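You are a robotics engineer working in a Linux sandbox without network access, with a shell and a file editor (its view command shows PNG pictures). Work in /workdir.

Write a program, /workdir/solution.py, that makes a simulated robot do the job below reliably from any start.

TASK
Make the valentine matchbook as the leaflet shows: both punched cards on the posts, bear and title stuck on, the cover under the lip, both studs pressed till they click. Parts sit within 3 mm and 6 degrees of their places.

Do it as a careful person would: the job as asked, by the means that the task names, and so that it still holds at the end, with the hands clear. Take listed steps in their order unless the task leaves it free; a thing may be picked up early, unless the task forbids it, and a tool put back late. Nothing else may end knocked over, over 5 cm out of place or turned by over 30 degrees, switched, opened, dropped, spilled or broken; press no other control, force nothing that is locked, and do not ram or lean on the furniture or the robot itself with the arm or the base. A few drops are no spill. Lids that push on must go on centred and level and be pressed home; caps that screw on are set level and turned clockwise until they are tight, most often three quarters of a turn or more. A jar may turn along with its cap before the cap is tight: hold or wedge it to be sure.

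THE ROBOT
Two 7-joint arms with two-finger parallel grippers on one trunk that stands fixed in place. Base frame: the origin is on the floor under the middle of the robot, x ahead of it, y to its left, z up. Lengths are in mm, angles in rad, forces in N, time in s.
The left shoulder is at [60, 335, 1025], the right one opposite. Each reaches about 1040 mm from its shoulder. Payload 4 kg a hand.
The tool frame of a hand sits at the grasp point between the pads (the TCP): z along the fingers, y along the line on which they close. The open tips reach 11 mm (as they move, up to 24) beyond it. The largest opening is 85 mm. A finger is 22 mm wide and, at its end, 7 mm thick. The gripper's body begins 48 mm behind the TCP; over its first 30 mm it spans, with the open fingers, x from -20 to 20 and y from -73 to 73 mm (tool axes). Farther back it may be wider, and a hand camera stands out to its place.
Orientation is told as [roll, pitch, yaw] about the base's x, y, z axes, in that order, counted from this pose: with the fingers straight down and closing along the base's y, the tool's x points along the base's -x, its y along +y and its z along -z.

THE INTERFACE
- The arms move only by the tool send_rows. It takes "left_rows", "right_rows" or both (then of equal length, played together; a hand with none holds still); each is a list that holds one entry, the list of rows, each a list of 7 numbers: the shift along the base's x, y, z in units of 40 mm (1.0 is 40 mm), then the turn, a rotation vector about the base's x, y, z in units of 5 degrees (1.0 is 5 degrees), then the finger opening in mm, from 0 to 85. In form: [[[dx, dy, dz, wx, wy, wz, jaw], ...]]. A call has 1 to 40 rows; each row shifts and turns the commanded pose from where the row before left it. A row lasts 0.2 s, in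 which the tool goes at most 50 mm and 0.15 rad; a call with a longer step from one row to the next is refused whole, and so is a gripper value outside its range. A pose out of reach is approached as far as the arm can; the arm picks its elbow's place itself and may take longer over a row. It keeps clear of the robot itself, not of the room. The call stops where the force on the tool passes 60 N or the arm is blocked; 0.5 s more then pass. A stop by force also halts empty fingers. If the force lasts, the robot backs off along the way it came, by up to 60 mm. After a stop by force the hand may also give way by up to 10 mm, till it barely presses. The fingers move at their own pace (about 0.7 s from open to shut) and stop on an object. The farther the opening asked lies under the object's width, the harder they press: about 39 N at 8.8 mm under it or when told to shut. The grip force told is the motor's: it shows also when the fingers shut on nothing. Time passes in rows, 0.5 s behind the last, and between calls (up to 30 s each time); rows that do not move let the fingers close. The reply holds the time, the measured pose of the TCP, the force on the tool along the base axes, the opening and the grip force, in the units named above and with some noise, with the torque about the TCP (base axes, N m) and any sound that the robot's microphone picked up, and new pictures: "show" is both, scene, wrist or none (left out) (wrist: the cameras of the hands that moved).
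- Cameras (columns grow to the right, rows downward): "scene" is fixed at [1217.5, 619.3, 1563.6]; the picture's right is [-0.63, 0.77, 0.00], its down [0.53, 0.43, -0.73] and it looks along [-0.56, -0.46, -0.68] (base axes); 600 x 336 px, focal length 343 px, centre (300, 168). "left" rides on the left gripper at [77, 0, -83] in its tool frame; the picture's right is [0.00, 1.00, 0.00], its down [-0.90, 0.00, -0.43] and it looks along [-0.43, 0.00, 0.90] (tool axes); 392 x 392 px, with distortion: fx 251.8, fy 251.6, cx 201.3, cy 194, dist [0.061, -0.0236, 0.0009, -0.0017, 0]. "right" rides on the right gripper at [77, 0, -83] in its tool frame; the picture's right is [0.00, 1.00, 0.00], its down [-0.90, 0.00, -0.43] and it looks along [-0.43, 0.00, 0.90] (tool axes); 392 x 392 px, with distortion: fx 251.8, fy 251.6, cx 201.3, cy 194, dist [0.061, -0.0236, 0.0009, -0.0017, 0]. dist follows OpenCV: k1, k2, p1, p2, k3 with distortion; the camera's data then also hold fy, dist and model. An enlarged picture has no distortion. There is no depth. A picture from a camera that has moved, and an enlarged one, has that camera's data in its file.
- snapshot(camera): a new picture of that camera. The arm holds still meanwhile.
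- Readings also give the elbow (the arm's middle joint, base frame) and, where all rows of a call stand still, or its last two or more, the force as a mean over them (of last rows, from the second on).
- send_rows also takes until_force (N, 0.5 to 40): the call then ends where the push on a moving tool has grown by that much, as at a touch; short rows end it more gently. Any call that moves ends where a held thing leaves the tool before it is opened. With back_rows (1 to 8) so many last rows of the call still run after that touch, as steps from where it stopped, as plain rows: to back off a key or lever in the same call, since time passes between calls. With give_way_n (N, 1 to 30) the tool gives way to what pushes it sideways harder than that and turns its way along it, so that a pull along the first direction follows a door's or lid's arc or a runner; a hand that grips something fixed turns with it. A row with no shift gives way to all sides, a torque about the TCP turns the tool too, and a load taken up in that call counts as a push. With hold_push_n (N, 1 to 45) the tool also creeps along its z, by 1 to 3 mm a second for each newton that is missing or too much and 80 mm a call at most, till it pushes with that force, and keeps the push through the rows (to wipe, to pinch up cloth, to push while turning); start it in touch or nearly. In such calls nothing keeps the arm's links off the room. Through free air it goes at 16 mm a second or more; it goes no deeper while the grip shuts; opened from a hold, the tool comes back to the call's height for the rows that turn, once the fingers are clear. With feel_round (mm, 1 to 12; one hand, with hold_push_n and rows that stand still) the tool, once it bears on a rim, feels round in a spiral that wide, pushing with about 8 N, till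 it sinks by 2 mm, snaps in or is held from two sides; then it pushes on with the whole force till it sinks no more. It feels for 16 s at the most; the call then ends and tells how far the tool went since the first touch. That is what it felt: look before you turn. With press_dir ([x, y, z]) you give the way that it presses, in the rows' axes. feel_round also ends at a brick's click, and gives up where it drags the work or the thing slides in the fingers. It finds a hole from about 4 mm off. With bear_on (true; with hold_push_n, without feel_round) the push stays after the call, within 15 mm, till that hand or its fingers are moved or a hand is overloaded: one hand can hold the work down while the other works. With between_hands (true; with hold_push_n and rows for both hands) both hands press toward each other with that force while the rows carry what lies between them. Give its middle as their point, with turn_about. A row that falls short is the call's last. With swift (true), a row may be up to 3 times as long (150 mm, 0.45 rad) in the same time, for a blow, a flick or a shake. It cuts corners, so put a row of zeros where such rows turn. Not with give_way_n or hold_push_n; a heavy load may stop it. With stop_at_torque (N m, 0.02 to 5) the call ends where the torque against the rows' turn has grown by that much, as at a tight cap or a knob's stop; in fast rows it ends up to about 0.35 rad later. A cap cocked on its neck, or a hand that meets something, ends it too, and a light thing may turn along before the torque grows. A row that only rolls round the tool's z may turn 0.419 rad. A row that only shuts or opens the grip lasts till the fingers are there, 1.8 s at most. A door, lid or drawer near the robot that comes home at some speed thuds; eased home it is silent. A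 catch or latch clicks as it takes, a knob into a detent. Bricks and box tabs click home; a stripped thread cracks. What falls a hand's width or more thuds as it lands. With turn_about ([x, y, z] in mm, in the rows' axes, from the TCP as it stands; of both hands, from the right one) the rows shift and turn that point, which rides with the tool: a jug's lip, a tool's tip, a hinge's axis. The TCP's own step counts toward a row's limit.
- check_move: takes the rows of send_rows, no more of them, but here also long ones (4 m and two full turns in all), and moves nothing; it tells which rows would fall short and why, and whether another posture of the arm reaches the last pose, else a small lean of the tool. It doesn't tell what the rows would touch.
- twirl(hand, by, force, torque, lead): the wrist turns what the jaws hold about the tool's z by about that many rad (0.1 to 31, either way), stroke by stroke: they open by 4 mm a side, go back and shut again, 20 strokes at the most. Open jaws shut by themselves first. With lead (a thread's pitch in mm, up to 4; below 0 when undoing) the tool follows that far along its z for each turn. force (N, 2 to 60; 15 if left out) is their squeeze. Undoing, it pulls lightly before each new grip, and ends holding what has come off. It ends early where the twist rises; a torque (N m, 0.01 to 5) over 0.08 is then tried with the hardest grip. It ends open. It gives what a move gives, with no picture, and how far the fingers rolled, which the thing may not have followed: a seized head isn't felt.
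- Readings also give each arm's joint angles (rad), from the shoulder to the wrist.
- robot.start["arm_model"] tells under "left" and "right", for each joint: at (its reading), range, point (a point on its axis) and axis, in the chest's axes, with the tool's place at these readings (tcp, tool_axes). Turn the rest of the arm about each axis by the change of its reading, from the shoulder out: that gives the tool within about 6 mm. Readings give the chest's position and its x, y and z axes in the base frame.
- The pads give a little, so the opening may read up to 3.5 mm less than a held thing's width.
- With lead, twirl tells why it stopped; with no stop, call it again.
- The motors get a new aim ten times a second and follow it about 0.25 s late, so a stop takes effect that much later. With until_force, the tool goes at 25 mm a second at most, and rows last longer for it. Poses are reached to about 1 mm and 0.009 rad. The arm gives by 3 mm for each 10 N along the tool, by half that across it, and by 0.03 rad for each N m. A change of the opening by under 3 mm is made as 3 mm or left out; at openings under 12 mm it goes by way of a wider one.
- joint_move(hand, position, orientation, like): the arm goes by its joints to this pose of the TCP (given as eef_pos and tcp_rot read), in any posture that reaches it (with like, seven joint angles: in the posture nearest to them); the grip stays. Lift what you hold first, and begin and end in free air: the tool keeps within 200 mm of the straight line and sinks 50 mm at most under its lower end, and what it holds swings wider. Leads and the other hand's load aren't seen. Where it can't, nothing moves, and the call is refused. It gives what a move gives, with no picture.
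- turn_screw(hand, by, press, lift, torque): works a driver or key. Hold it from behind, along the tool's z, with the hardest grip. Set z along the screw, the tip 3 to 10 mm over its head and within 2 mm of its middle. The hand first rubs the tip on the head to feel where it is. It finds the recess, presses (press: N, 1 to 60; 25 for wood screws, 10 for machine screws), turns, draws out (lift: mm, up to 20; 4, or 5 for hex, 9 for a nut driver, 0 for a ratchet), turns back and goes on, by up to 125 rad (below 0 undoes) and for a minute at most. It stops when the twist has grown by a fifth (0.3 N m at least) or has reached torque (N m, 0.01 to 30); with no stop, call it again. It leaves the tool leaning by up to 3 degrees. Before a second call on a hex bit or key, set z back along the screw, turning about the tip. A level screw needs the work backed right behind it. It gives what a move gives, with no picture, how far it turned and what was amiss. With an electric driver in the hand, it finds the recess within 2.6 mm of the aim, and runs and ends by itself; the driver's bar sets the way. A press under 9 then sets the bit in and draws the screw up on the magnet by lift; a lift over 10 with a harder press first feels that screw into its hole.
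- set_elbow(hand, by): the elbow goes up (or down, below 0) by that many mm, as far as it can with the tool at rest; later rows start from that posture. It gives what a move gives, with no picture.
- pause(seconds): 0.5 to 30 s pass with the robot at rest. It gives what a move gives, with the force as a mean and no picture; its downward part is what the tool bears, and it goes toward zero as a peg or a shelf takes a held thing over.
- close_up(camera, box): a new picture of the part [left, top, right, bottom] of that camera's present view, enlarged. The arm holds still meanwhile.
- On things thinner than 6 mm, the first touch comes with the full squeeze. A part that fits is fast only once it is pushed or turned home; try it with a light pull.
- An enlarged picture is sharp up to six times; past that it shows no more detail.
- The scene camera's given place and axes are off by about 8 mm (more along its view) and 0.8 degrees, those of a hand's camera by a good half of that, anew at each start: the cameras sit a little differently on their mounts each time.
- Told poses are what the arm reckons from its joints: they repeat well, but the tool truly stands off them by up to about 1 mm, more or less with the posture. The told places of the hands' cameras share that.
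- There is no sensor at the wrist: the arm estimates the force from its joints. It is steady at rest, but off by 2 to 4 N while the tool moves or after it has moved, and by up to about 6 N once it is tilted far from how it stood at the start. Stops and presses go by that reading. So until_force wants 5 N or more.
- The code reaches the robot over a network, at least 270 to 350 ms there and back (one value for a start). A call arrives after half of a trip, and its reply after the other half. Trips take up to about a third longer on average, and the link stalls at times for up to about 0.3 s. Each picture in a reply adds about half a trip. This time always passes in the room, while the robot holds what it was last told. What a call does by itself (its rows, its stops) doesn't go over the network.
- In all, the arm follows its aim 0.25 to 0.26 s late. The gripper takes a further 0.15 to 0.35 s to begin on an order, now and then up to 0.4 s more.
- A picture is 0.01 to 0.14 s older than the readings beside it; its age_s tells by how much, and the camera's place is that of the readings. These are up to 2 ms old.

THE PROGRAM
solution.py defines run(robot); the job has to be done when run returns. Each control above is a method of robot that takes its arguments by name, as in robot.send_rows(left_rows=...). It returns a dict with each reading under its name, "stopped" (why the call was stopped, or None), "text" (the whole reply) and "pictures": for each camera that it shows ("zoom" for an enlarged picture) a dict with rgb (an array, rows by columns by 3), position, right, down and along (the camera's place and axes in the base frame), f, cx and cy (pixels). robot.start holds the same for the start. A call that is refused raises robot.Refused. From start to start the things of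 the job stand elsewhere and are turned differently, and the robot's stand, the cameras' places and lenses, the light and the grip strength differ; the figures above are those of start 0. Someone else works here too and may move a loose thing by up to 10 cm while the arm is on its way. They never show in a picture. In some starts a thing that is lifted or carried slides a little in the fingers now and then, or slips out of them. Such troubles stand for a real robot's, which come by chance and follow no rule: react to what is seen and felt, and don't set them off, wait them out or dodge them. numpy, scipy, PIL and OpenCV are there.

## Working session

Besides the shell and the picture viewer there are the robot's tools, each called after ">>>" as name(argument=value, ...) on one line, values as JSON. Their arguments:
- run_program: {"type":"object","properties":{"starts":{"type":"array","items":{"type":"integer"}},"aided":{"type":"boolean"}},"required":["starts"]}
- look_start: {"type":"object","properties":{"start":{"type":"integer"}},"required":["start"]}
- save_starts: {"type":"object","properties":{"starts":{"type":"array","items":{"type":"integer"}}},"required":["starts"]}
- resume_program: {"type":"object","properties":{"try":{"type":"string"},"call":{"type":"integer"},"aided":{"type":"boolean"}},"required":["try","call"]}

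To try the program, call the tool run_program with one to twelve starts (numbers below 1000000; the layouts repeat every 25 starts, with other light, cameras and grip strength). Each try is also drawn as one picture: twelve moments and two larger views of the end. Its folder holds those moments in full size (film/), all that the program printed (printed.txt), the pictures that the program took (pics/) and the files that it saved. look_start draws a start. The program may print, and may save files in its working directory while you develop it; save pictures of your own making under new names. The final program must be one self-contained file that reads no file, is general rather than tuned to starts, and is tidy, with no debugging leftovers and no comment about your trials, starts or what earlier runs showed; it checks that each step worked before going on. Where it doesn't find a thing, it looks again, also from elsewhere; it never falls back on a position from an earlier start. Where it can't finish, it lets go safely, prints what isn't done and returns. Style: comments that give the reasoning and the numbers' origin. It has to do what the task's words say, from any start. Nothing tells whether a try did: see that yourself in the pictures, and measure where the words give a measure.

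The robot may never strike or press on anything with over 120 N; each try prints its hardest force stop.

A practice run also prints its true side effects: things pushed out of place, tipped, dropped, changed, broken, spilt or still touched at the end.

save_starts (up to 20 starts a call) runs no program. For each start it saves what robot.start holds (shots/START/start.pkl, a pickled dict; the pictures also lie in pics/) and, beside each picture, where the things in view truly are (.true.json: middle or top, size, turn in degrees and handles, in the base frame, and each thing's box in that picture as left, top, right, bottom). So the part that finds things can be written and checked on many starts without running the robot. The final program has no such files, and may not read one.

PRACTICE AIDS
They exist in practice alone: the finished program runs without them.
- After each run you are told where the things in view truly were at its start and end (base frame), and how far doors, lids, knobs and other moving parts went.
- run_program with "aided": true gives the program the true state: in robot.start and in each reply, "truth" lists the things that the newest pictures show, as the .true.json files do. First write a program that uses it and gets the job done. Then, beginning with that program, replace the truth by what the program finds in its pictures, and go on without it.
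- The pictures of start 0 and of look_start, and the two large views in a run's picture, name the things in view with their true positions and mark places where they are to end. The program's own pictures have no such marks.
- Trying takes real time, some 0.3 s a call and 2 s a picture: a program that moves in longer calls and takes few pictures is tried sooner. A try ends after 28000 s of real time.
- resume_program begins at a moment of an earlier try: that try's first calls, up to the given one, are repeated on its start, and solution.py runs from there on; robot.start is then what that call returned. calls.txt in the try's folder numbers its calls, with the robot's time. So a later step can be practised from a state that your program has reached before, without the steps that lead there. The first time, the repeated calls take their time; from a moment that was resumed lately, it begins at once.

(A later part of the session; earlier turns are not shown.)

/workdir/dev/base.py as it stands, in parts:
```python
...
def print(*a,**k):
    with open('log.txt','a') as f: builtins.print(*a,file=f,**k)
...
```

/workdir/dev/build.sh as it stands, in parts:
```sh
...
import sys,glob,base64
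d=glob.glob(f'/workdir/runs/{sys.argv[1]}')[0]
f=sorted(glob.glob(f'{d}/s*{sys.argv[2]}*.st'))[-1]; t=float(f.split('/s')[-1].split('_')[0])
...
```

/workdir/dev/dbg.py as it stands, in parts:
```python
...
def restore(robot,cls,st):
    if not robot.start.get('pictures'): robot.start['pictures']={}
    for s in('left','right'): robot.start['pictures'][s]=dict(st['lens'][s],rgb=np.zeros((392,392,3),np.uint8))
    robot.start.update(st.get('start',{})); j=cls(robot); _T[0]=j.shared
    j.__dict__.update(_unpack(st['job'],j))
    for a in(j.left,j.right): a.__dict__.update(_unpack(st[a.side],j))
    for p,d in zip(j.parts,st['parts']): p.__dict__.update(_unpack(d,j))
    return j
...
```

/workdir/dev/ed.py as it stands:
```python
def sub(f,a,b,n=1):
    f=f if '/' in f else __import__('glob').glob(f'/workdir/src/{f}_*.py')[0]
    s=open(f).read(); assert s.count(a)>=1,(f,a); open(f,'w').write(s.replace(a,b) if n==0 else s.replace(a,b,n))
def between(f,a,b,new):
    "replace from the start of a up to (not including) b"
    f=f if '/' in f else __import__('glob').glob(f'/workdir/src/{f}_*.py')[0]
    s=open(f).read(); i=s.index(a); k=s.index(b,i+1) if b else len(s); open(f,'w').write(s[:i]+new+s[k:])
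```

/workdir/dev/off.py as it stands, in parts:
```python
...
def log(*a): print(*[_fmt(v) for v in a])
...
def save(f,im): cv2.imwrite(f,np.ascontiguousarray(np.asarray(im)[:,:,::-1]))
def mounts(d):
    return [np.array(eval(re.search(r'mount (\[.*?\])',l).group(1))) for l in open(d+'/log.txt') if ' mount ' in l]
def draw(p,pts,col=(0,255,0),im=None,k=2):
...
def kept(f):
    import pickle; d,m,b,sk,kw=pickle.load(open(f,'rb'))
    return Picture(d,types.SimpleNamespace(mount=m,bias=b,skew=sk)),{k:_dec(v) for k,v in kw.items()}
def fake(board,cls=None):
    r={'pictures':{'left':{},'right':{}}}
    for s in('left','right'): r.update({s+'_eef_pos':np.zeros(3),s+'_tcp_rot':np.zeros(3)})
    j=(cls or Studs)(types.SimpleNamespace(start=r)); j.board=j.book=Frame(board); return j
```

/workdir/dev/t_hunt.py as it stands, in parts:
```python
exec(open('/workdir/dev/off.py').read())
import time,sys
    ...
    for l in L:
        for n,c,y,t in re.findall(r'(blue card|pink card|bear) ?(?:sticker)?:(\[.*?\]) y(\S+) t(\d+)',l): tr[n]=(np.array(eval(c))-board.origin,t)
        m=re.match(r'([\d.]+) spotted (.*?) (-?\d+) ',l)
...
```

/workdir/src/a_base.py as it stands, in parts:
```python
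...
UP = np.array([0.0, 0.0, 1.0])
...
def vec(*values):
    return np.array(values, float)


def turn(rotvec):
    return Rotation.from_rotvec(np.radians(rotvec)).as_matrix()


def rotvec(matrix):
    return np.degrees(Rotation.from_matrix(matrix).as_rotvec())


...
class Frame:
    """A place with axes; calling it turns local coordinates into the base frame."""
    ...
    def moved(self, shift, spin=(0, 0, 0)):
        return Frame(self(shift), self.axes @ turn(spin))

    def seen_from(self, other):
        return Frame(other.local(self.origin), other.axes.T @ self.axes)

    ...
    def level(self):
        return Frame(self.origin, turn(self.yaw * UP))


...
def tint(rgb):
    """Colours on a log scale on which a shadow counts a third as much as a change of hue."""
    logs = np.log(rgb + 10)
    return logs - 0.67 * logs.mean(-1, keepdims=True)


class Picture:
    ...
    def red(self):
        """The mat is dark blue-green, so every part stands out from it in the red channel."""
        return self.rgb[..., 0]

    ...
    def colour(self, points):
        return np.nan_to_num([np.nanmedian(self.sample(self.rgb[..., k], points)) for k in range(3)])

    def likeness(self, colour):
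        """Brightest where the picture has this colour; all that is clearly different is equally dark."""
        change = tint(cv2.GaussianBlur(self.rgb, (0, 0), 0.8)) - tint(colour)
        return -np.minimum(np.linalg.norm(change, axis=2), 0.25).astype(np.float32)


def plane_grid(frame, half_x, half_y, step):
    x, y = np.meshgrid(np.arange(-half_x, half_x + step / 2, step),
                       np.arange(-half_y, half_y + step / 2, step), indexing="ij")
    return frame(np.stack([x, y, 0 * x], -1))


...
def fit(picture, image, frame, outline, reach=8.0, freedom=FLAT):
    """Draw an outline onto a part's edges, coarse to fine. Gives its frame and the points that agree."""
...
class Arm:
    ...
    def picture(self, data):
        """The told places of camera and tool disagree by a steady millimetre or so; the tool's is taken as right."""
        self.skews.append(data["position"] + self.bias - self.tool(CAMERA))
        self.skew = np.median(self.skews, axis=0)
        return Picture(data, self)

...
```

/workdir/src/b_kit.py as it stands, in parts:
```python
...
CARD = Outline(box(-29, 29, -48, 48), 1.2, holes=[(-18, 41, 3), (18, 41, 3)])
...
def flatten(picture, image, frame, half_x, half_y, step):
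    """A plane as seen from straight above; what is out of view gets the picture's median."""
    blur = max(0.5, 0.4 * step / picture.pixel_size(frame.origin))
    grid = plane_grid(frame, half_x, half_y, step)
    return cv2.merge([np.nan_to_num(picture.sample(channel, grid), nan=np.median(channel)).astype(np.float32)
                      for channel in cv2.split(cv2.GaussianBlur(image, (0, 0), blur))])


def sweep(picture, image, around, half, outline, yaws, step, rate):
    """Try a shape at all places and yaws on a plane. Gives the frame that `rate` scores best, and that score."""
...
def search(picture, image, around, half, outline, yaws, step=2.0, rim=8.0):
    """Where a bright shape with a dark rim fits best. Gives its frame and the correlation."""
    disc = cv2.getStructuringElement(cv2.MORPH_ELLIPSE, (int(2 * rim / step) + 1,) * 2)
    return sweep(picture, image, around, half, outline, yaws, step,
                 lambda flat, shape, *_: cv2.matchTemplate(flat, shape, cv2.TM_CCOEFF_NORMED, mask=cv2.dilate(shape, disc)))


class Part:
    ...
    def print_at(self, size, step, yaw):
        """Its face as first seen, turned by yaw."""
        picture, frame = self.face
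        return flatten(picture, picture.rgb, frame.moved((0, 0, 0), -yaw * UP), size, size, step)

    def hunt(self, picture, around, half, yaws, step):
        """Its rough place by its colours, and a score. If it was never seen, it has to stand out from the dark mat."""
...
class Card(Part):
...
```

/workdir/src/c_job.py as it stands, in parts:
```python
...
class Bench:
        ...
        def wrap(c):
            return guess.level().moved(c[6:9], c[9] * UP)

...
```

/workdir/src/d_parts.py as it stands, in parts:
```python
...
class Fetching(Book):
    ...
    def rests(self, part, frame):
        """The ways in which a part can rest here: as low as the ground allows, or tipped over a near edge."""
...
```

```bash
cd /workdir; cat > dev/bench.py <<'E'
exec(open('/workdir/dev/off.py').read())
import pickle,zlib
def job_from(f):
    st=pickle.loads(zlib.decompress(open(f,'rb').read()))
    r={'pictures':{'left':{},'right':{}}}
    for s in('left','right'): r.update({s+'_eef_pos':np.zeros(3),s+'_tcp_rot':np.zeros(3)})
    return restore(types.SimpleNamespace(start=r),Matchbook,st)
def cases(pattern):
    "run dir, time, part name, true centre, yaw, tile files, found files"
    for d in sorted(glob.glob('/workdir/runs/'+pattern)):
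        L=open(d+'/log.txt').read().split('\n'); tiles=sorted(glob.glob(d+'/k*_tile.pkl')); T=[float(f.split('/k')[-1].split('_')[0]) for f in tiles]
        for i,l in enumerate(L):
            m=re.match(r'([\d.]+) spotted (blue card|pink card|bear|title)',l)
            if not m: continue
            t=float(m.group(1)); k=T.index(t)
            tr=next((x for x in (re.search(m.group(2)+r' ?(?:sticker)?:(\[.*?\]) y(\S+) t(\d+)',q) for q in L[i:i+14]) if x),None)
            if not tr: continue
            sts=[f for f in sorted(glob.glob(d+'/s*.st')) if float(f.split('/s')[-1].split('_')[0])<=t]
            fo=[f for f in sorted(glob.glob(d+'/k*_found.pkl')) if t<float(f.split('/k')[-1].split('_')[0])<t+18]
            yield d,t,m.group(2),np.array(eval(tr.group(1)),float),float(tr.group(2)),tiles[k-3:k+1],fo,sts[-1]
E
cat > /tmp/t.py <<'E'
exec(open('/workdir/dev/bench.py').read())
ims=[]
for d,t,n,c,y,tiles,fo,st in cases('046_*'):
    if (d[-2:],t) in (('16',608.6),('13',493.6),('14',769.8),('15',445.0)):
        print(d,t,n,c,y)
        ims.append(np.hstack([kept(f)[0].rgb.astype(np.uint8) for f in tiles[:]+fo[:1]]))
save('/tmp/a.png',cv2.resize(np.vstack(ims),None,fx=.8,fy=.8,interpolation=cv2.INTER_AREA))
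E
python3 /tmp/t.py
```

```text
/workdir/runs/046_start13 493.6 pink card [637. -26. 774.] 179.0
/workdir/runs/046_start14 769.8 bear [ 693. -138.  773.] -178.0
/workdir/runs/046_start15 445.0 pink card [639. -93. 770.] -180.0
/workdir/runs/046_start16 608.6 pink card [587. -67. 771.] -153.0
```

View /tmp/a.png

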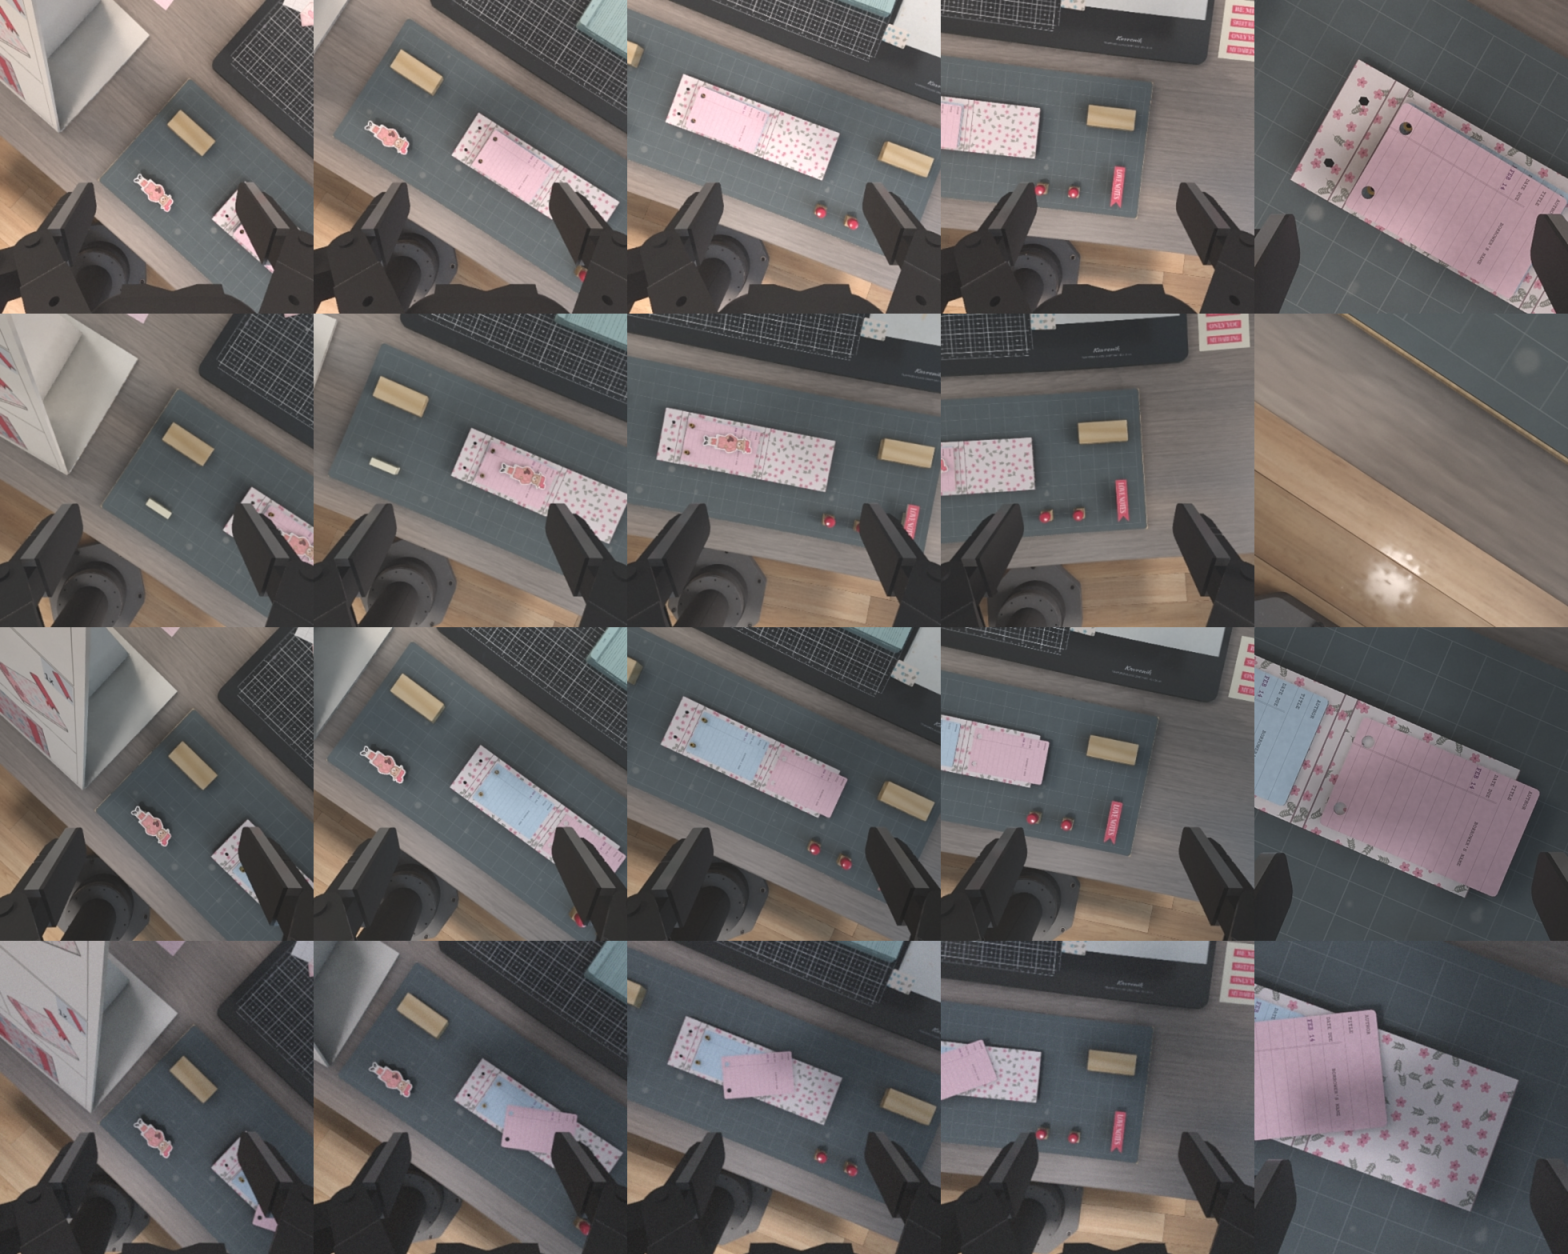

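```bash
cd /workdir; cat > /tmp/t.py <<'E'
exec(open('/workdir/dev/bench.py').read())
_log=log; log=lambda *a:None
import time
from multiprocessing import Pool
def hue(rgb):
    l=np.log(rgb+10); return (l-0.9*l.mean(-1,keepdims=True)).astype(np.float32)
def A(p,pic,around,half,yaws,step): return p.hunt(pic,around,half,yaws,step)
def B(p,pic,around,half,yaws,step):
    f,fr=p.face
    if isinstance(p,Card):
        col=f.colour(fr(p.area[::7]))
        return search(pic,pic.likeness(col),around,half,p.outline,yaws,step,6)
    def rate(flat, shape, size, yaw):
        return cv2.matchTemplate(flat, p.print_at(size, step, yaw), cv2.TM_CCOEFF_NORMED, mask=shape)
    return sweep(pic,pic.rgb,around,half,p.outline,yaws,step,rate)
def C(p,pic,around,half,yaws,step):
    f,fr=p.face
    if isinstance(p,Card):
        col=f.colour(fr(p.area[::7]))
        d=np.linalg.norm(hue(cv2.GaussianBlur(pic.rgb,(0,0),.8))-hue(col.astype(np.float32)),axis=2)
        return search(pic,-np.minimum(d,0.15).astype(np.float32),around,half,p.outline,yaws,step,6)
    def rate(flat, shape, size, yaw):
        return cv2.matchTemplate(tint(flat), tint(p.print_at(size, step, yaw)), cv2.TM_CCOEFF_NORMED, mask=shape)
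    return sweep(pic,pic.rgb,around,half,p.outline,yaws,step,rate)
def one(case):
    cv2.setNumThreads(1)
    d,t,n,c,y,tiles,fo,st=case
    j=job_from(st); p={q.name:q for q in j.parts}[n]
    out=f'{d[-2:]} {t} {n[:4]} '
    for M in (B,C):
        yaws=range(-90,90,10) if isinstance(p,Card) else range(-180,180,10)
        R=[M(p,kept(f)[0],j.board.moved((-10,yy,-2)),(130,100),yaws,2) for f,yy in zip(tiles,(200,60,-90,-240))]
        E=[np.linalg.norm((f.origin-c)[:2]) for f,s in R]
        good=[(s,e,(f.yaw-y)%180) for (f,s),e in zip(R,E) if e<12]; bad=[s for (f,s),e in zip(R,E) if e>=25]
        g=max(good,default=(0,0,0))
        out+=f'| {M.__name__} {g[0]:.2f} e{g[1]:.0f} y{(g[2]+90)%180-90:.0f} bad {max(bad,default=0):.2f} {"FAIL" if g[0]<=max(bad,default=0) else ""}'
    return out
with Pool(8) as P: print('\n'.join(P.map(one,list(cases('046_*')))))
E
nproc; time python3 /tmp/t.py
```

```text
2
13 274.8 blue | B 0.79 e2 y1 bad 0.89 FAIL| C 0.92 e2 y1 bad 0.70 
13 368.3 pink | B 0.74 e2 y-0 bad 0.58 | C 0.86 e2 y-0 bad 0.61 
13 446.4 pink | B 0.69 e2 y-2 bad 0.61 | C 0.83 e2 y-2 bad 0.63 
13 493.6 pink | B 0.00 e0 y0 bad 0.67 FAIL| C 0.70 e1 y1 bad 0.61 
13 519.6 pink | B 0.00 e0 y0 bad 0.65 FAIL| C 0.74 e4 y1 bad 0.61 
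14 240.6 blue | B 0.88 e2 y1 bad 0.86 | C 0.91 e2 y1 bad 0.73 
14 314.2 pink | B 0.81 e1 y-1 bad 0.45 | C 0.87 e2 y-1 bad 0.47 
14 392.6 pink | B 0.79 e1 y-0 bad 0.44 | C 0.85 e2 y-0 bad 0.48 
14 433.2 pink | B 0.73 e2 y-0 bad 0.52 | C 0.83 e2 y-0 bad 0.48 
14 517.3 pink | B 0.75 e1 y-1 bad 0.45 | C 0.83 e1 y-1 bad 0.47 
14 593.8 pink | B 0.80 e0 y-0 bad 0.45 | C 0.87 e0 y-0 bad 0.48 
14 673.7 bear | B 0.55 e1 y-0 bad 0.43 | C 0.74 e1 y-0 bad 0.46 
14 722.2 bear | B 0.46 e3 y-0 bad 0.42 | C 0.72 e2 y-0 bad 0.46 
14 769.8 bear | B 0.47 e1 y8 bad 0.43 | C 0.69 e1 y-2 bad 0.47 
14 812.1 bear | B 0.47 e1 y8 bad 0.44 | C 0.69 e1 y-2 bad 0.46 
15 282.7 blue | B 0.83 e3 y2 bad 0.68 | C 0.89 e2 y2 bad 0.72 
15 368.0 pink | B 0.71 e2 y-1 bad 0.69 | C 0.87 e2 y-1 bad 0.70 
15 445.0 pink | B 0.66 e5 y-0 bad 0.68 FAIL| C 0.82 e2 y-0 bad 0.70 
15 505.2 pink | B 0.68 e6 y-0 bad 0.67 | C 0.76 e0 y-0 bad 0.71 
15 580.9 pink | B 0.67 e4 y1 bad 0.67 | C 0.80 e1 y1 bad 0.71 
15 656.5 pink | B 0.71 e1 y2 bad 0.68 | C 0.84 e1 y2 bad 0.69 
15 709.2 pink | B 0.76 e2 y2 bad 0.68 | C 0.85 e2 y2 bad 0.70 
16 266.1 blue | B 0.86 e3 y1 bad 0.79 | C 0.91 e1 y1 bad 0.72 
16 344.6 pink | B 0.71 e0 y1 bad 0.61 | C 0.84 e0 y1 bad 0.62 
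16 419.1 pink | B 0.70 e2 y-0 bad 0.62 | C 0.84 e2 y-0 bad 0.63 
16 488.2 pink | B 0.79 e1 y1 bad 0.64 | C 0.87 e1 y1 bad 0.64 
16 527.6 pink | B 0.69 e3 y-2 bad 0.62 | C 0.83 e5 y-2 bad 0.63 
16 608.6 pink | B 0.57 e1 y3 bad 0.53 | C 0.78 e1 y3 bad 0.63 
16 643.0 pink | B 0.59 e1 y3 bad 0.53 | C 0.78 e2 y3 bad 0.63 
t7 311.2 blue | B 0.90 e3 y1 bad 0.78 | C 0.93 e3 y1 bad 0.71 
t7 386.4 pink | B 0.71 e1 y-1 bad 0.47 | C 0.86 e1 y-1 bad 0.55 
t7 463.1 pink | B 0.75 e4 y-3 bad 0.46 | C 0.82 e0 y-3 bad 0.55 
t7 541.7 pink | B 0.75 e1 y-4 bad 0.47 | C 0.82 e1 y-4 bad 0.55 
t7 584.6 pink | B 0.75 e3 y-1 bad 0.47 | C 0.83 e2 y-1 bad 0.52 
t7 639.0 pink | B 0.81 e2 y-0 bad 0.57 | C 0.86 e2 y-0 bad 0.51 
real	0m44.105s
user	1m17.172s
sys	0m1.774s
```

```bash
cd /workdir; cp -r src /tmp/src_046; python3 - <<'E'
exec(open('dev/ed.py').read())
between('a','def tint(rgb):','class Picture:','''def tint(rgb, shade=0.33):
    """Colours on a log scale on which a shadow counts `shade` times as much as a change of hue."""
    logs = np.log(np.float32(rgb) + 10)
    return logs - (1 - shade) * logs.mean(-1, keepdims=True)


''')
between('a','    def likeness(self, colour):','\n\ndef plane_grid','''    def likeness(self, colour, shade, limit):
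        """Brightest where the picture has this colour; all that differs by over `limit` is equally dark."""
        change = tint(cv2.GaussianBlur(self.rgb, (0, 0), 0.8), shade) - tint(colour, shade)
        return -np.minimum(np.linalg.norm(change, axis=2), limit).astype(np.float32)
''')
between('b','    def print_at(self','class Card(Part)','''    def hunt(self, picture, around, half, yaws, step):
        """Its rough frame and a score. If it was never seen, it has to stand out from the dark mat."""
        if self.face is None:
            return search(picture, picture.red(), around, half, self.outline, yaws, step, 4)
        return self.recognise(picture, around, half, yaws, step)


''')
between('b','    @staticmethod\n    def image','class Sticker','''    @staticmethod
    def colour(picture, frame):
        return picture.colour(plane_grid(frame.moved((0, 22, 0)), 20, 12, 2))       # no finger hides this end

    def recognise(self, picture, around, half, yaws, step):
        """By its hue alone, which is all that tells the pink card from the wrap."""
        return search(picture, picture.likeness(self.colour(*self.face), 0.1, 0.15), around, half, CARD, yaws, step, 6)

    def follow(self, picture, guess, freedom, reach=2):
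        """Its exact frame, if the guess is right to within `reach`, and the share of its edge that was seen."""
        frame, agree = fit(picture, picture.likeness(self.colour(picture, guess), 0.33, 0.25), guess, CARD, reach, freedom)
        log("card", frame.seen_from(guess), rotvec(frame.seen_from(guess).axes), agree.mean())
        return frame, agree.mean()

    def see(self, picture, guess):
        """Its exact frame within 10 mm and 8 degrees of a guess, and a score."""
        image = picture.likeness(self.colour(picture, guess), 0.1, 0.15)
        frame, likeness = search(picture, image, guess, (10, 10), CARD, range(-8, 9, 2), 1, 4)
        frame, share = self.follow(picture, frame, vec(9, 9, 0.3, 0.5, 0.5, 9), 3)
        return frame, (likeness + share) / 2


''')
between('b','    def see(self, picture, guess):\n        """Its exact frame within 8 mm',None,'''    def recognise(self, picture, around, half, yaws, step):
        """By its print as first seen, whatever lies behind it."""
        def rate(flat, shape, size, yaw):
            first, frame = self.face
            face = flatten(first, first.rgb, frame.moved((0, 0, 0), -yaw * UP), size, size, step)
            return cv2.matchTemplate(tint(flat), tint(face), cv2.TM_CCOEFF_NORMED, mask=shape)

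        return sweep(picture, picture.rgb, around, half, self.outline, yaws, step, rate)

    def see(self, picture, guess):
        """Its exact frame within 8 mm and 12 degrees of a guess, and a score."""
        if self.face is not None:
            return self.recognise(picture, guess, (8, 8), np.arange(-12, 12.1, 0.75), 0.5)
        frame, likeness = self.hunt(picture, guess, (10, 10), range(-8, 9, 4), 1)
        frame, agree = fit(picture, picture.red(), frame, self.outline, 3, vec(9, 9, 0.3, 0.1, 0.1, 9))
        return frame, (likeness + agree.mean()) / 2
''')
E
cat > /tmp/t.py <<'E'
exec(open('/workdir/dev/bench.py').read())
_log=log; log=lambda *a:None
from multiprocessing import Pool
def one(case):
    cv2.setNumThreads(1)
    d,t,n,c,y,tiles,fo,st=case
    j=job_from(st); p={q.name:q for q in j.parts}[n]
    out=f'{d[-2:]} {t} {n[:4]} '
    for f in fo:
        pic,k=kept(f); fr=k['frame'].level(); fr=Frame(vec(*fr.origin[:2],j.board.origin[2]-2),turn(((fr.yaw+90)%180-90)*UP))
        fr,lk=p.hunt(pic,fr,(16,16),range(-15,16,3),1)
        fr,sc=max((p.see(pic,r) for r in j.rests(p,fr)),key=lambda s:s[1])
        out+=f'| {lk:.2f} {sc:.2f} e{np.round(fr.origin-c-UP*.6,1)} y{(fr.yaw-y+90)%180-90:.1f} '
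    return out
with Pool(2) as P: print('\n'.join(P.map(one,list(cases('046_*')))))
E
time python3 /tmp/t.py
```

```text
13 274.8 blue | 0.85 0.86 e[ 0.6 -0.8 -0.6] y-0.2 
13 368.3 pink | 0.88 0.84 e[ 0.2  0.3 -0.9] y-0.1 
13 446.4 pink | 0.90 0.76 e[ 0.6  0.1 -0.9] y-0.0 
13 493.6 pink | 0.77 0.73 e[ 0.3 -0.2 -0.4] y0.3 
13 519.6 pink | 0.79 0.77 e[ 0.4 -0.1 -0.3] y0.2 | 0.77 0.72 e[ 0.3  0.2 -0.4] y0.3 | 0.33 0.36 e[ -97.3 -331.8  -19.7] y88.1 
14 240.6 blue | 0.92 0.95 e[ 0.9 -0.4 -0.2] y0.3 
14 314.2 pink | 0.90 0.76 e[ 0.6 -0.8 -0.8] y-0.2 
14 392.6 pink | 0.91 0.79 e[ 0.9 -1.4 -1.1] y0.3 
14 433.2 pink | 0.85 0.91 e[ 0.6 -1.4 -0.6] y-0.6 
14 517.3 pink | 0.89 0.88 e[ 0.6 -0.7 -1. ] y-0.1 
14 593.8 pink | 0.92 0.80 e[ 0.9 -0.5 -1.3] y0.3 
14 673.7 bear | 0.81 0.92 e[ 0.3  0.2 -0.1] y-0.1 
14 722.2 bear | 0.75 0.93 e[ 0.2 -1.2  0.1] y-0.1 
14 769.8 bear | 0.21 0.20 e[-151.3  157.6  -21.3] y-71.6 | 0.25 0.26 e[-174.    59.8  -21.3] y-83.6 | 0.24 0.22 e[-167.2 -184.3  -21.3] y20.1 
14 812.1 bear | 0.75 0.93 e[ 1.1 -0.7  0.1] y0.6 
15 282.7 blue | 0.91 0.88 e[ 1.8 -0.1  0.3] y0.8 
15 368.0 pink | 0.89 0.87 e[-0.2  1.1 -0.8] y-0.3 
15 445.0 pink | 0.85 0.78 e[ 0.3  0.2 -1.1] y0.2 
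15 505.2 pink | 0.83 0.86 e[ 0.5  0.8 -0.7] y-0.5 
15 580.9 pink | 0.86 0.80 e[ 0.1  1.  -0.7] y-0.2 
15 656.5 pink | 0.87 0.71 e[ 0.6  0.7 -0.5] y-0.2 
15 709.2 pink | 0.88 0.74 e[-0.3  0.2 -0.9] y-0.4 
16 266.1 blue | 0.88 0.86 e[ 0.1 -0.7  0.2] y0.1 
16 344.6 pink | 0.85 0.82 e[ 0.4 -0.6 -1. ] y-0.3 
16 419.1 pink | 0.79 0.75 e[ 1.3 -0.5 -1.4] y-0.6 
16 488.2 pink | 0.83 0.76 e[ 0.4 -0.4 -1.3] y0.3 
16 527.6 pink | 0.82 0.89 e[ 1.1 -1.3 -0.8] y-0.4 
16 608.6 pink | 0.50 0.38 e[ 16.5 -32.   -1.1] y-0.3 | 0.36 0.39 e[-55.8 343.  -20.7] y-89.9 | 0.64 0.84 e[ 0.6 -0.8 -0.5] y-0.4 
16 643.0 pink | 0.60 0.84 e[ 0.8 -0.6 -1. ] y-0.3 | 0.36 0.39 e[-54.9 343.3 -20.7] y-89.7 | 0.66 0.84 e[ 0.8 -0.5 -0.5] y-0.4 
t7 311.2 blue | 0.89 0.96 e[ 0.5 -0.9 -1.7] y-0.1 
t7 386.4 pink | 0.89 0.81 e[ 1.2 -0.4 -1.6] y0.3 
t7 463.1 pink | 0.87 0.87 e[ 0.4 -0.9 -1.4] y-0.2 
t7 541.7 pink | 0.91 0.80 e[ 0.5 -0.9 -1.6] y-0.5 
t7 584.6 pink | 0.81 0.86 e[ 0.2 -1.  -1.4] y-0.3 
t7 639.0 pink | 0.82 0.86 e[ 0.9 -0.4 -1.5] y0.1 
real	0m13.342s
user	0m21.333s
sys	0m0.782s
```

```bash
cd /workdir; for s in 7 13 14 15 16; do echo == $s; grep -E "slid|found pink|gripped|locate pink|TROUBLE" runs/046_start$s/log.txt | grep -A30 "forced drop pink" | grep -v bear | cut -c1-110 | head -22; done
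```

```text
== 7
366.5 TROUBLE forced drop pink 0.73
390.4 found pink card <[8.12, -57.47, 1.73] y1.48 t1.5> [1.47, -0.17, 0.0] 0.94 0.78
432.4 slid <[-5.42, -134.28, 1.73] y1.48 t1.5> [1.2, -5.2, 0.1]
467.0 found pink card <[0.48, -104.99, 0.88] y2.96 t0.6> [0.54, -0.15, 0.0] 0.92 0.82
509.9 slid <[-16.03, -133.56, 0.88] y2.96 t0.6> [1.3, 0.0, 6.1]
546.1 found pink card <[-10.33, -127.12, 0.67] y3.73 t0.7> [0.7, -0.07, 0.0] 0.91 0.77
551.9 locate pink card <[-11.09, -126.93, 0.26] y3.64 t0.5> 0.82
559.8 gripped right [0.0, -33.0, 0.0] 58.00 18.20 [0.45, 0.35, 0.21] [1.4, -3.1, 2.3]
564.8 TROUBLE forced drop pink 0.96
588.8 found pink card <[-0.04, -5.13, 4.83] y0.92 t4.2> [4.16, 0.1, -0.0] 0.94 0.82
594.2 locate pink card <[-0.47, -4.94, 5.16] y0.99 t3.7> 0.66
602.3 gripped right [0.0, 20.0, 0.0] 58.00 16.60 [0.68, -0.1, -0.03] [2.0, -2.4, 2.9]
609.8 TROUBLE the posts are not to be made out
643.1 found pink card <[-0.34, -4.59, 4.78] y0.30 t4.5> [4.47, -0.4, 0.02] 0.94 0.83
648.5 locate pink card <[-1.0, -4.31, 4.99] y0.27 t3.3> 0.67
655.9 gripped right [0.0, 20.0, 0.0] 58.00 16.90 [0.53, 0.3, 0.46] [-0.1, -1.0, 2.5]
664.3 TROUBLE the posts are not to be made out
== 13
348.8 TROUBLE forced drop pink 0.73
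372.0 found pink card <[7.55, -55.03, 1.95] y0.17 t1.4> [1.45, -0.03, 0.0] 0.93 0.81
416.3 slid <[7.55, -133.03, 1.95] y0.17 t1.4> [-0.3, 3.4, 5.7]
450.2 found pink card <[8.2, -116.32, 0.93] y2.21 t1.0> [0.97, 0.01, -0.0] 0.92 0.73
455.8 locate pink card <[7.78, -115.78, 0.01] y2.23 t0.3> 0.73
470.0 gripped right [0.0, -33.0, 0.0] 58.10 20.40 [-0.38, 0.26, 0.21] [0.2, 1.7, 4.8]
474.9 TROUBLE forced drop pink 0.89
497.9 found pink card <[-2.45, 11.88, 5.93] y179.42 t4.2> [-4.18, 0.05, 0.0] 0.87 0.54
497.9 TROUBLE the right hand cannot look at [761. 265. 767.]
523.6 found pink card <[-4.29, 5.01, 6.04] y179.69 t3.2> [-3.14, 0.4, 0.01] 0.91 0.58
527.1 found pink card <[-2.48, 12.24, 5.94] y179.45 t4.4> [-4.35, -0.04, -0.0] 0.89 0.55
532.5 found pink card <[-98.32, -327.92, -13.74] y87.33 t8.5> [0.04, -8.54, 0.0] 0.73 0.30
532.5 TROUBLE the pink card is nowhere to be seen
== 14
294.4 TROUBLE forced drop pink 0.58
317.8 found pink card <[13.61, -96.62, 0.82] y0.92 t0.5> [0.49, 0.18, -0.0] 0.93 0.74
360.3 slid <[13.57, -129.62, 0.82] y0.92 t0.5> [-1.0, 5.2, 4.4]
396.2 found pink card <[13.97, -117.15, 0.59] y0.45 t0.3> [0.31, 0.06, -0.0] 0.93 0.76
402.0 locate pink card <[13.31, -116.25, 0.4] y0.50 t0.1> 0.76
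409.6 gripped right [0.0, -33.0, 0.0] 58.10 17.70 [-0.27, -0.33, 0.46] [0.1, 1.4, 2.6]
414.1 TROUBLE forced drop pink 0.76
437.4 found pink card <[2.55, -18.17, 2.12] y-0.47 t0.2> [0.1, -0.13, 0.0] 0.93 0.87
485.0 slid <[2.56, -126.17, 2.12] y-0.47 t0.2> [-1.1, 3.6, 4.4]
521.1 found pink card <[3.71, -104.54, 0.72] y0.97 t0.4> [0.37, -0.03, 0.0] 0.93 0.84
561.6 slid <[-12.85, -133.09, 0.72] y0.97 t0.4> [0.1, 4.7, 4.9]
597.5 found pink card <[-7.03, -124.37, 0.34] y0.38 t0.4> [0.45, -0.0, 0.0] 0.93 0.78
603.1 locate pink card <[-7.27, -124.5, 0.08] y0.34 t0.3> 0.82
610.8 gripped right [0.0, -33.0, 0.0] 58.10 17.40 [-0.12, -0.08, 0.59] [0.7, 1.0, 0.4]
645.9 gripped right [0.0, -8.0, 0.0] 24.30 18.20 [0.5, -0.1, 0.22] [-0.8, 2.0, 1.2]
693.8 gripped right [0.0, -8.0, 0.0] 25.10 17.60 [0.19, 0.22, -0.38] [1.1, 0.7, 0.3]
742.0 gripped right [0.0, -8.0, 0.0] 24.30 18.20 [0.51, -0.18, 0.98] [-0.1, 2.1, 3.5]
831.5 gripped right [0.0, -8.0, 0.0] 24.30 18.50 [0.33, -0.25, 1.08] [0.3, 2.4, 3.4]
== 15
348.3 TROUBLE forced drop pink 0.74
371.9 found pink card <[8.83, -58.12, 2.06] y0.72 t1.6> [1.63, -0.07, 0.0] 0.93 0.82
415.1 slid <[-4.65, -134.94, 2.06] y0.72 t1.6> [-2.7, 2.1, 1.2]
448.7 found pink card <[-0.59, -112.98, 0.79] y0.24 t1.3> [1.28, 0.3, -0.0] 0.91 0.73
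462.9 locate pink card <[1.35, -114.32, 1.42] y0.55 t0.4> 0.61
470.6 gripped left [0.0, -38.0, 0.0] 58.10 16.20 [-0.12, 0.21, 0.5] [0.6, -0.2, 0.6]
475.2 TROUBLE forced drop pink 0.79
509.4 found pink card <[-1.5, -21.34, 2.19] y-0.43 t0.4> [0.4, -0.13, 0.0] 0.91 0.82
551.1 slid <[-1.65, -129.34, 2.19] y-0.43 t0.4> [-0.5, 2.9, 3.8]
584.9 found pink card <[-1.86, -102.14, 1.24] y-1.18 t1.0> [0.91, 0.35, -0.0] 0.92 0.74
626.4 slid <[3.88, -134.64, 1.24] y-1.18 t1.0> [-1.8, 3.6, 4.8]
660.1 found pink card <[2.69, -124.46, 1.36] y-2.21 t1.4> [1.39, 0.33, -0.0] 0.91 0.67
665.5 locate pink card <[2.63, -124.86, 0.7] y-2.08 t1.3> 0.79
673.1 gripped right [0.0, -33.0, 0.0] 58.10 16.30 [0.26, 0.01, 0.17] [-0.5, 1.3, 1.2]
681.1 TROUBLE a post's mouth is not to be seen
713.0 found pink card <[2.76, -125.0, 0.93] y-2.32 t1.3> [1.25, 0.15, -0.0] 0.91 0.72
718.3 locate pink card <[2.58, -124.98, 0.66] y-2.24 t1.1> 0.80
726.1 gripped right [0.0, -33.0, 0.0] 58.10 20.30 [0.5, 0.33, 0.29] [-0.6, 0.9, 1.4]
734.3 TROUBLE a post's mouth is not to be seen
== 16
326.1 TROUBLE forced drop pink 0.71
348.4 found pink card <[10.05, -50.59, 1.99] y-1.29 t1.7> [1.71, -0.28, 0.0] 0.89 0.77
390.4 slid <[9.77, -128.59, 1.99] y-1.29 t1.7> [1.1, 1.5, 3.7]
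422.7 found pink card <[10.96, -110.45, 0.64] y-0.52 t1.0> [0.95, 0.1, -0.0] 0.87 0.68
458.7 slid <[10.9, -128.45, 0.64] y-0.52 t1.0> [1.0, 2.0, 4.9]
491.6 found pink card <[11.1, -122.32, 0.74] y-0.67 t1.0> [1.04, 0.05, -0.0] 0.89 0.71
496.9 locate pink card <[10.91, -116.89, 0.06] y-0.52 t0.5> 0.57
504.1 gripped right [0.0, -33.0, 0.0] 58.10 18.00 [-0.18, -0.24, 0.2] [0.8, -0.5, 1.1]
508.9 TROUBLE forced drop pink 0.97
531.7 found pink card <[2.77, -8.73, 2.46] y-178.43 t0.4> [-0.39, 0.18, 0.0] 0.86 0.66
575.0 slid <[-0.16, -26.5, 2.46] y-88.43 t0.4> [1.1, 0.3, 6.6]
612.1 found pink card <[7.26, -73.7, 2.07] y0.81 t0.8> [0.77, 0.06, -0.0] 0.88 0.33
617.2 found pink card <[-80.14, 307.63, -17.67] y-85.65 t0.5> [0.38, 0.37, -0.0] 0.82 0.27
621.9 found pink card <[-4.45, -36.07, 2.36] y-179.04 t0.1> [0.1, 0.0, -0.0] 0.84 0.36
621.9 TROUBLE the pink card is nowhere to be seen
646.7 found pink card <[-4.31, -37.11, 2.14] y1.26 t0.2> [-0.16, 0.03, 0.0] 0.88 0.36
651.8 found pink card <[-79.14, 299.32, -17.8] y-83.59 t0.0> [0.0, 0.01, -0.0] 0.82 0.22
656.5 found pink card <[-4.16, -35.66, 2.59] y-179.05 t0.2> [0.16, 0.05, -0.0] 0.85 0.37
656.5 TROUBLE the pink card is nowhere to be seen
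```

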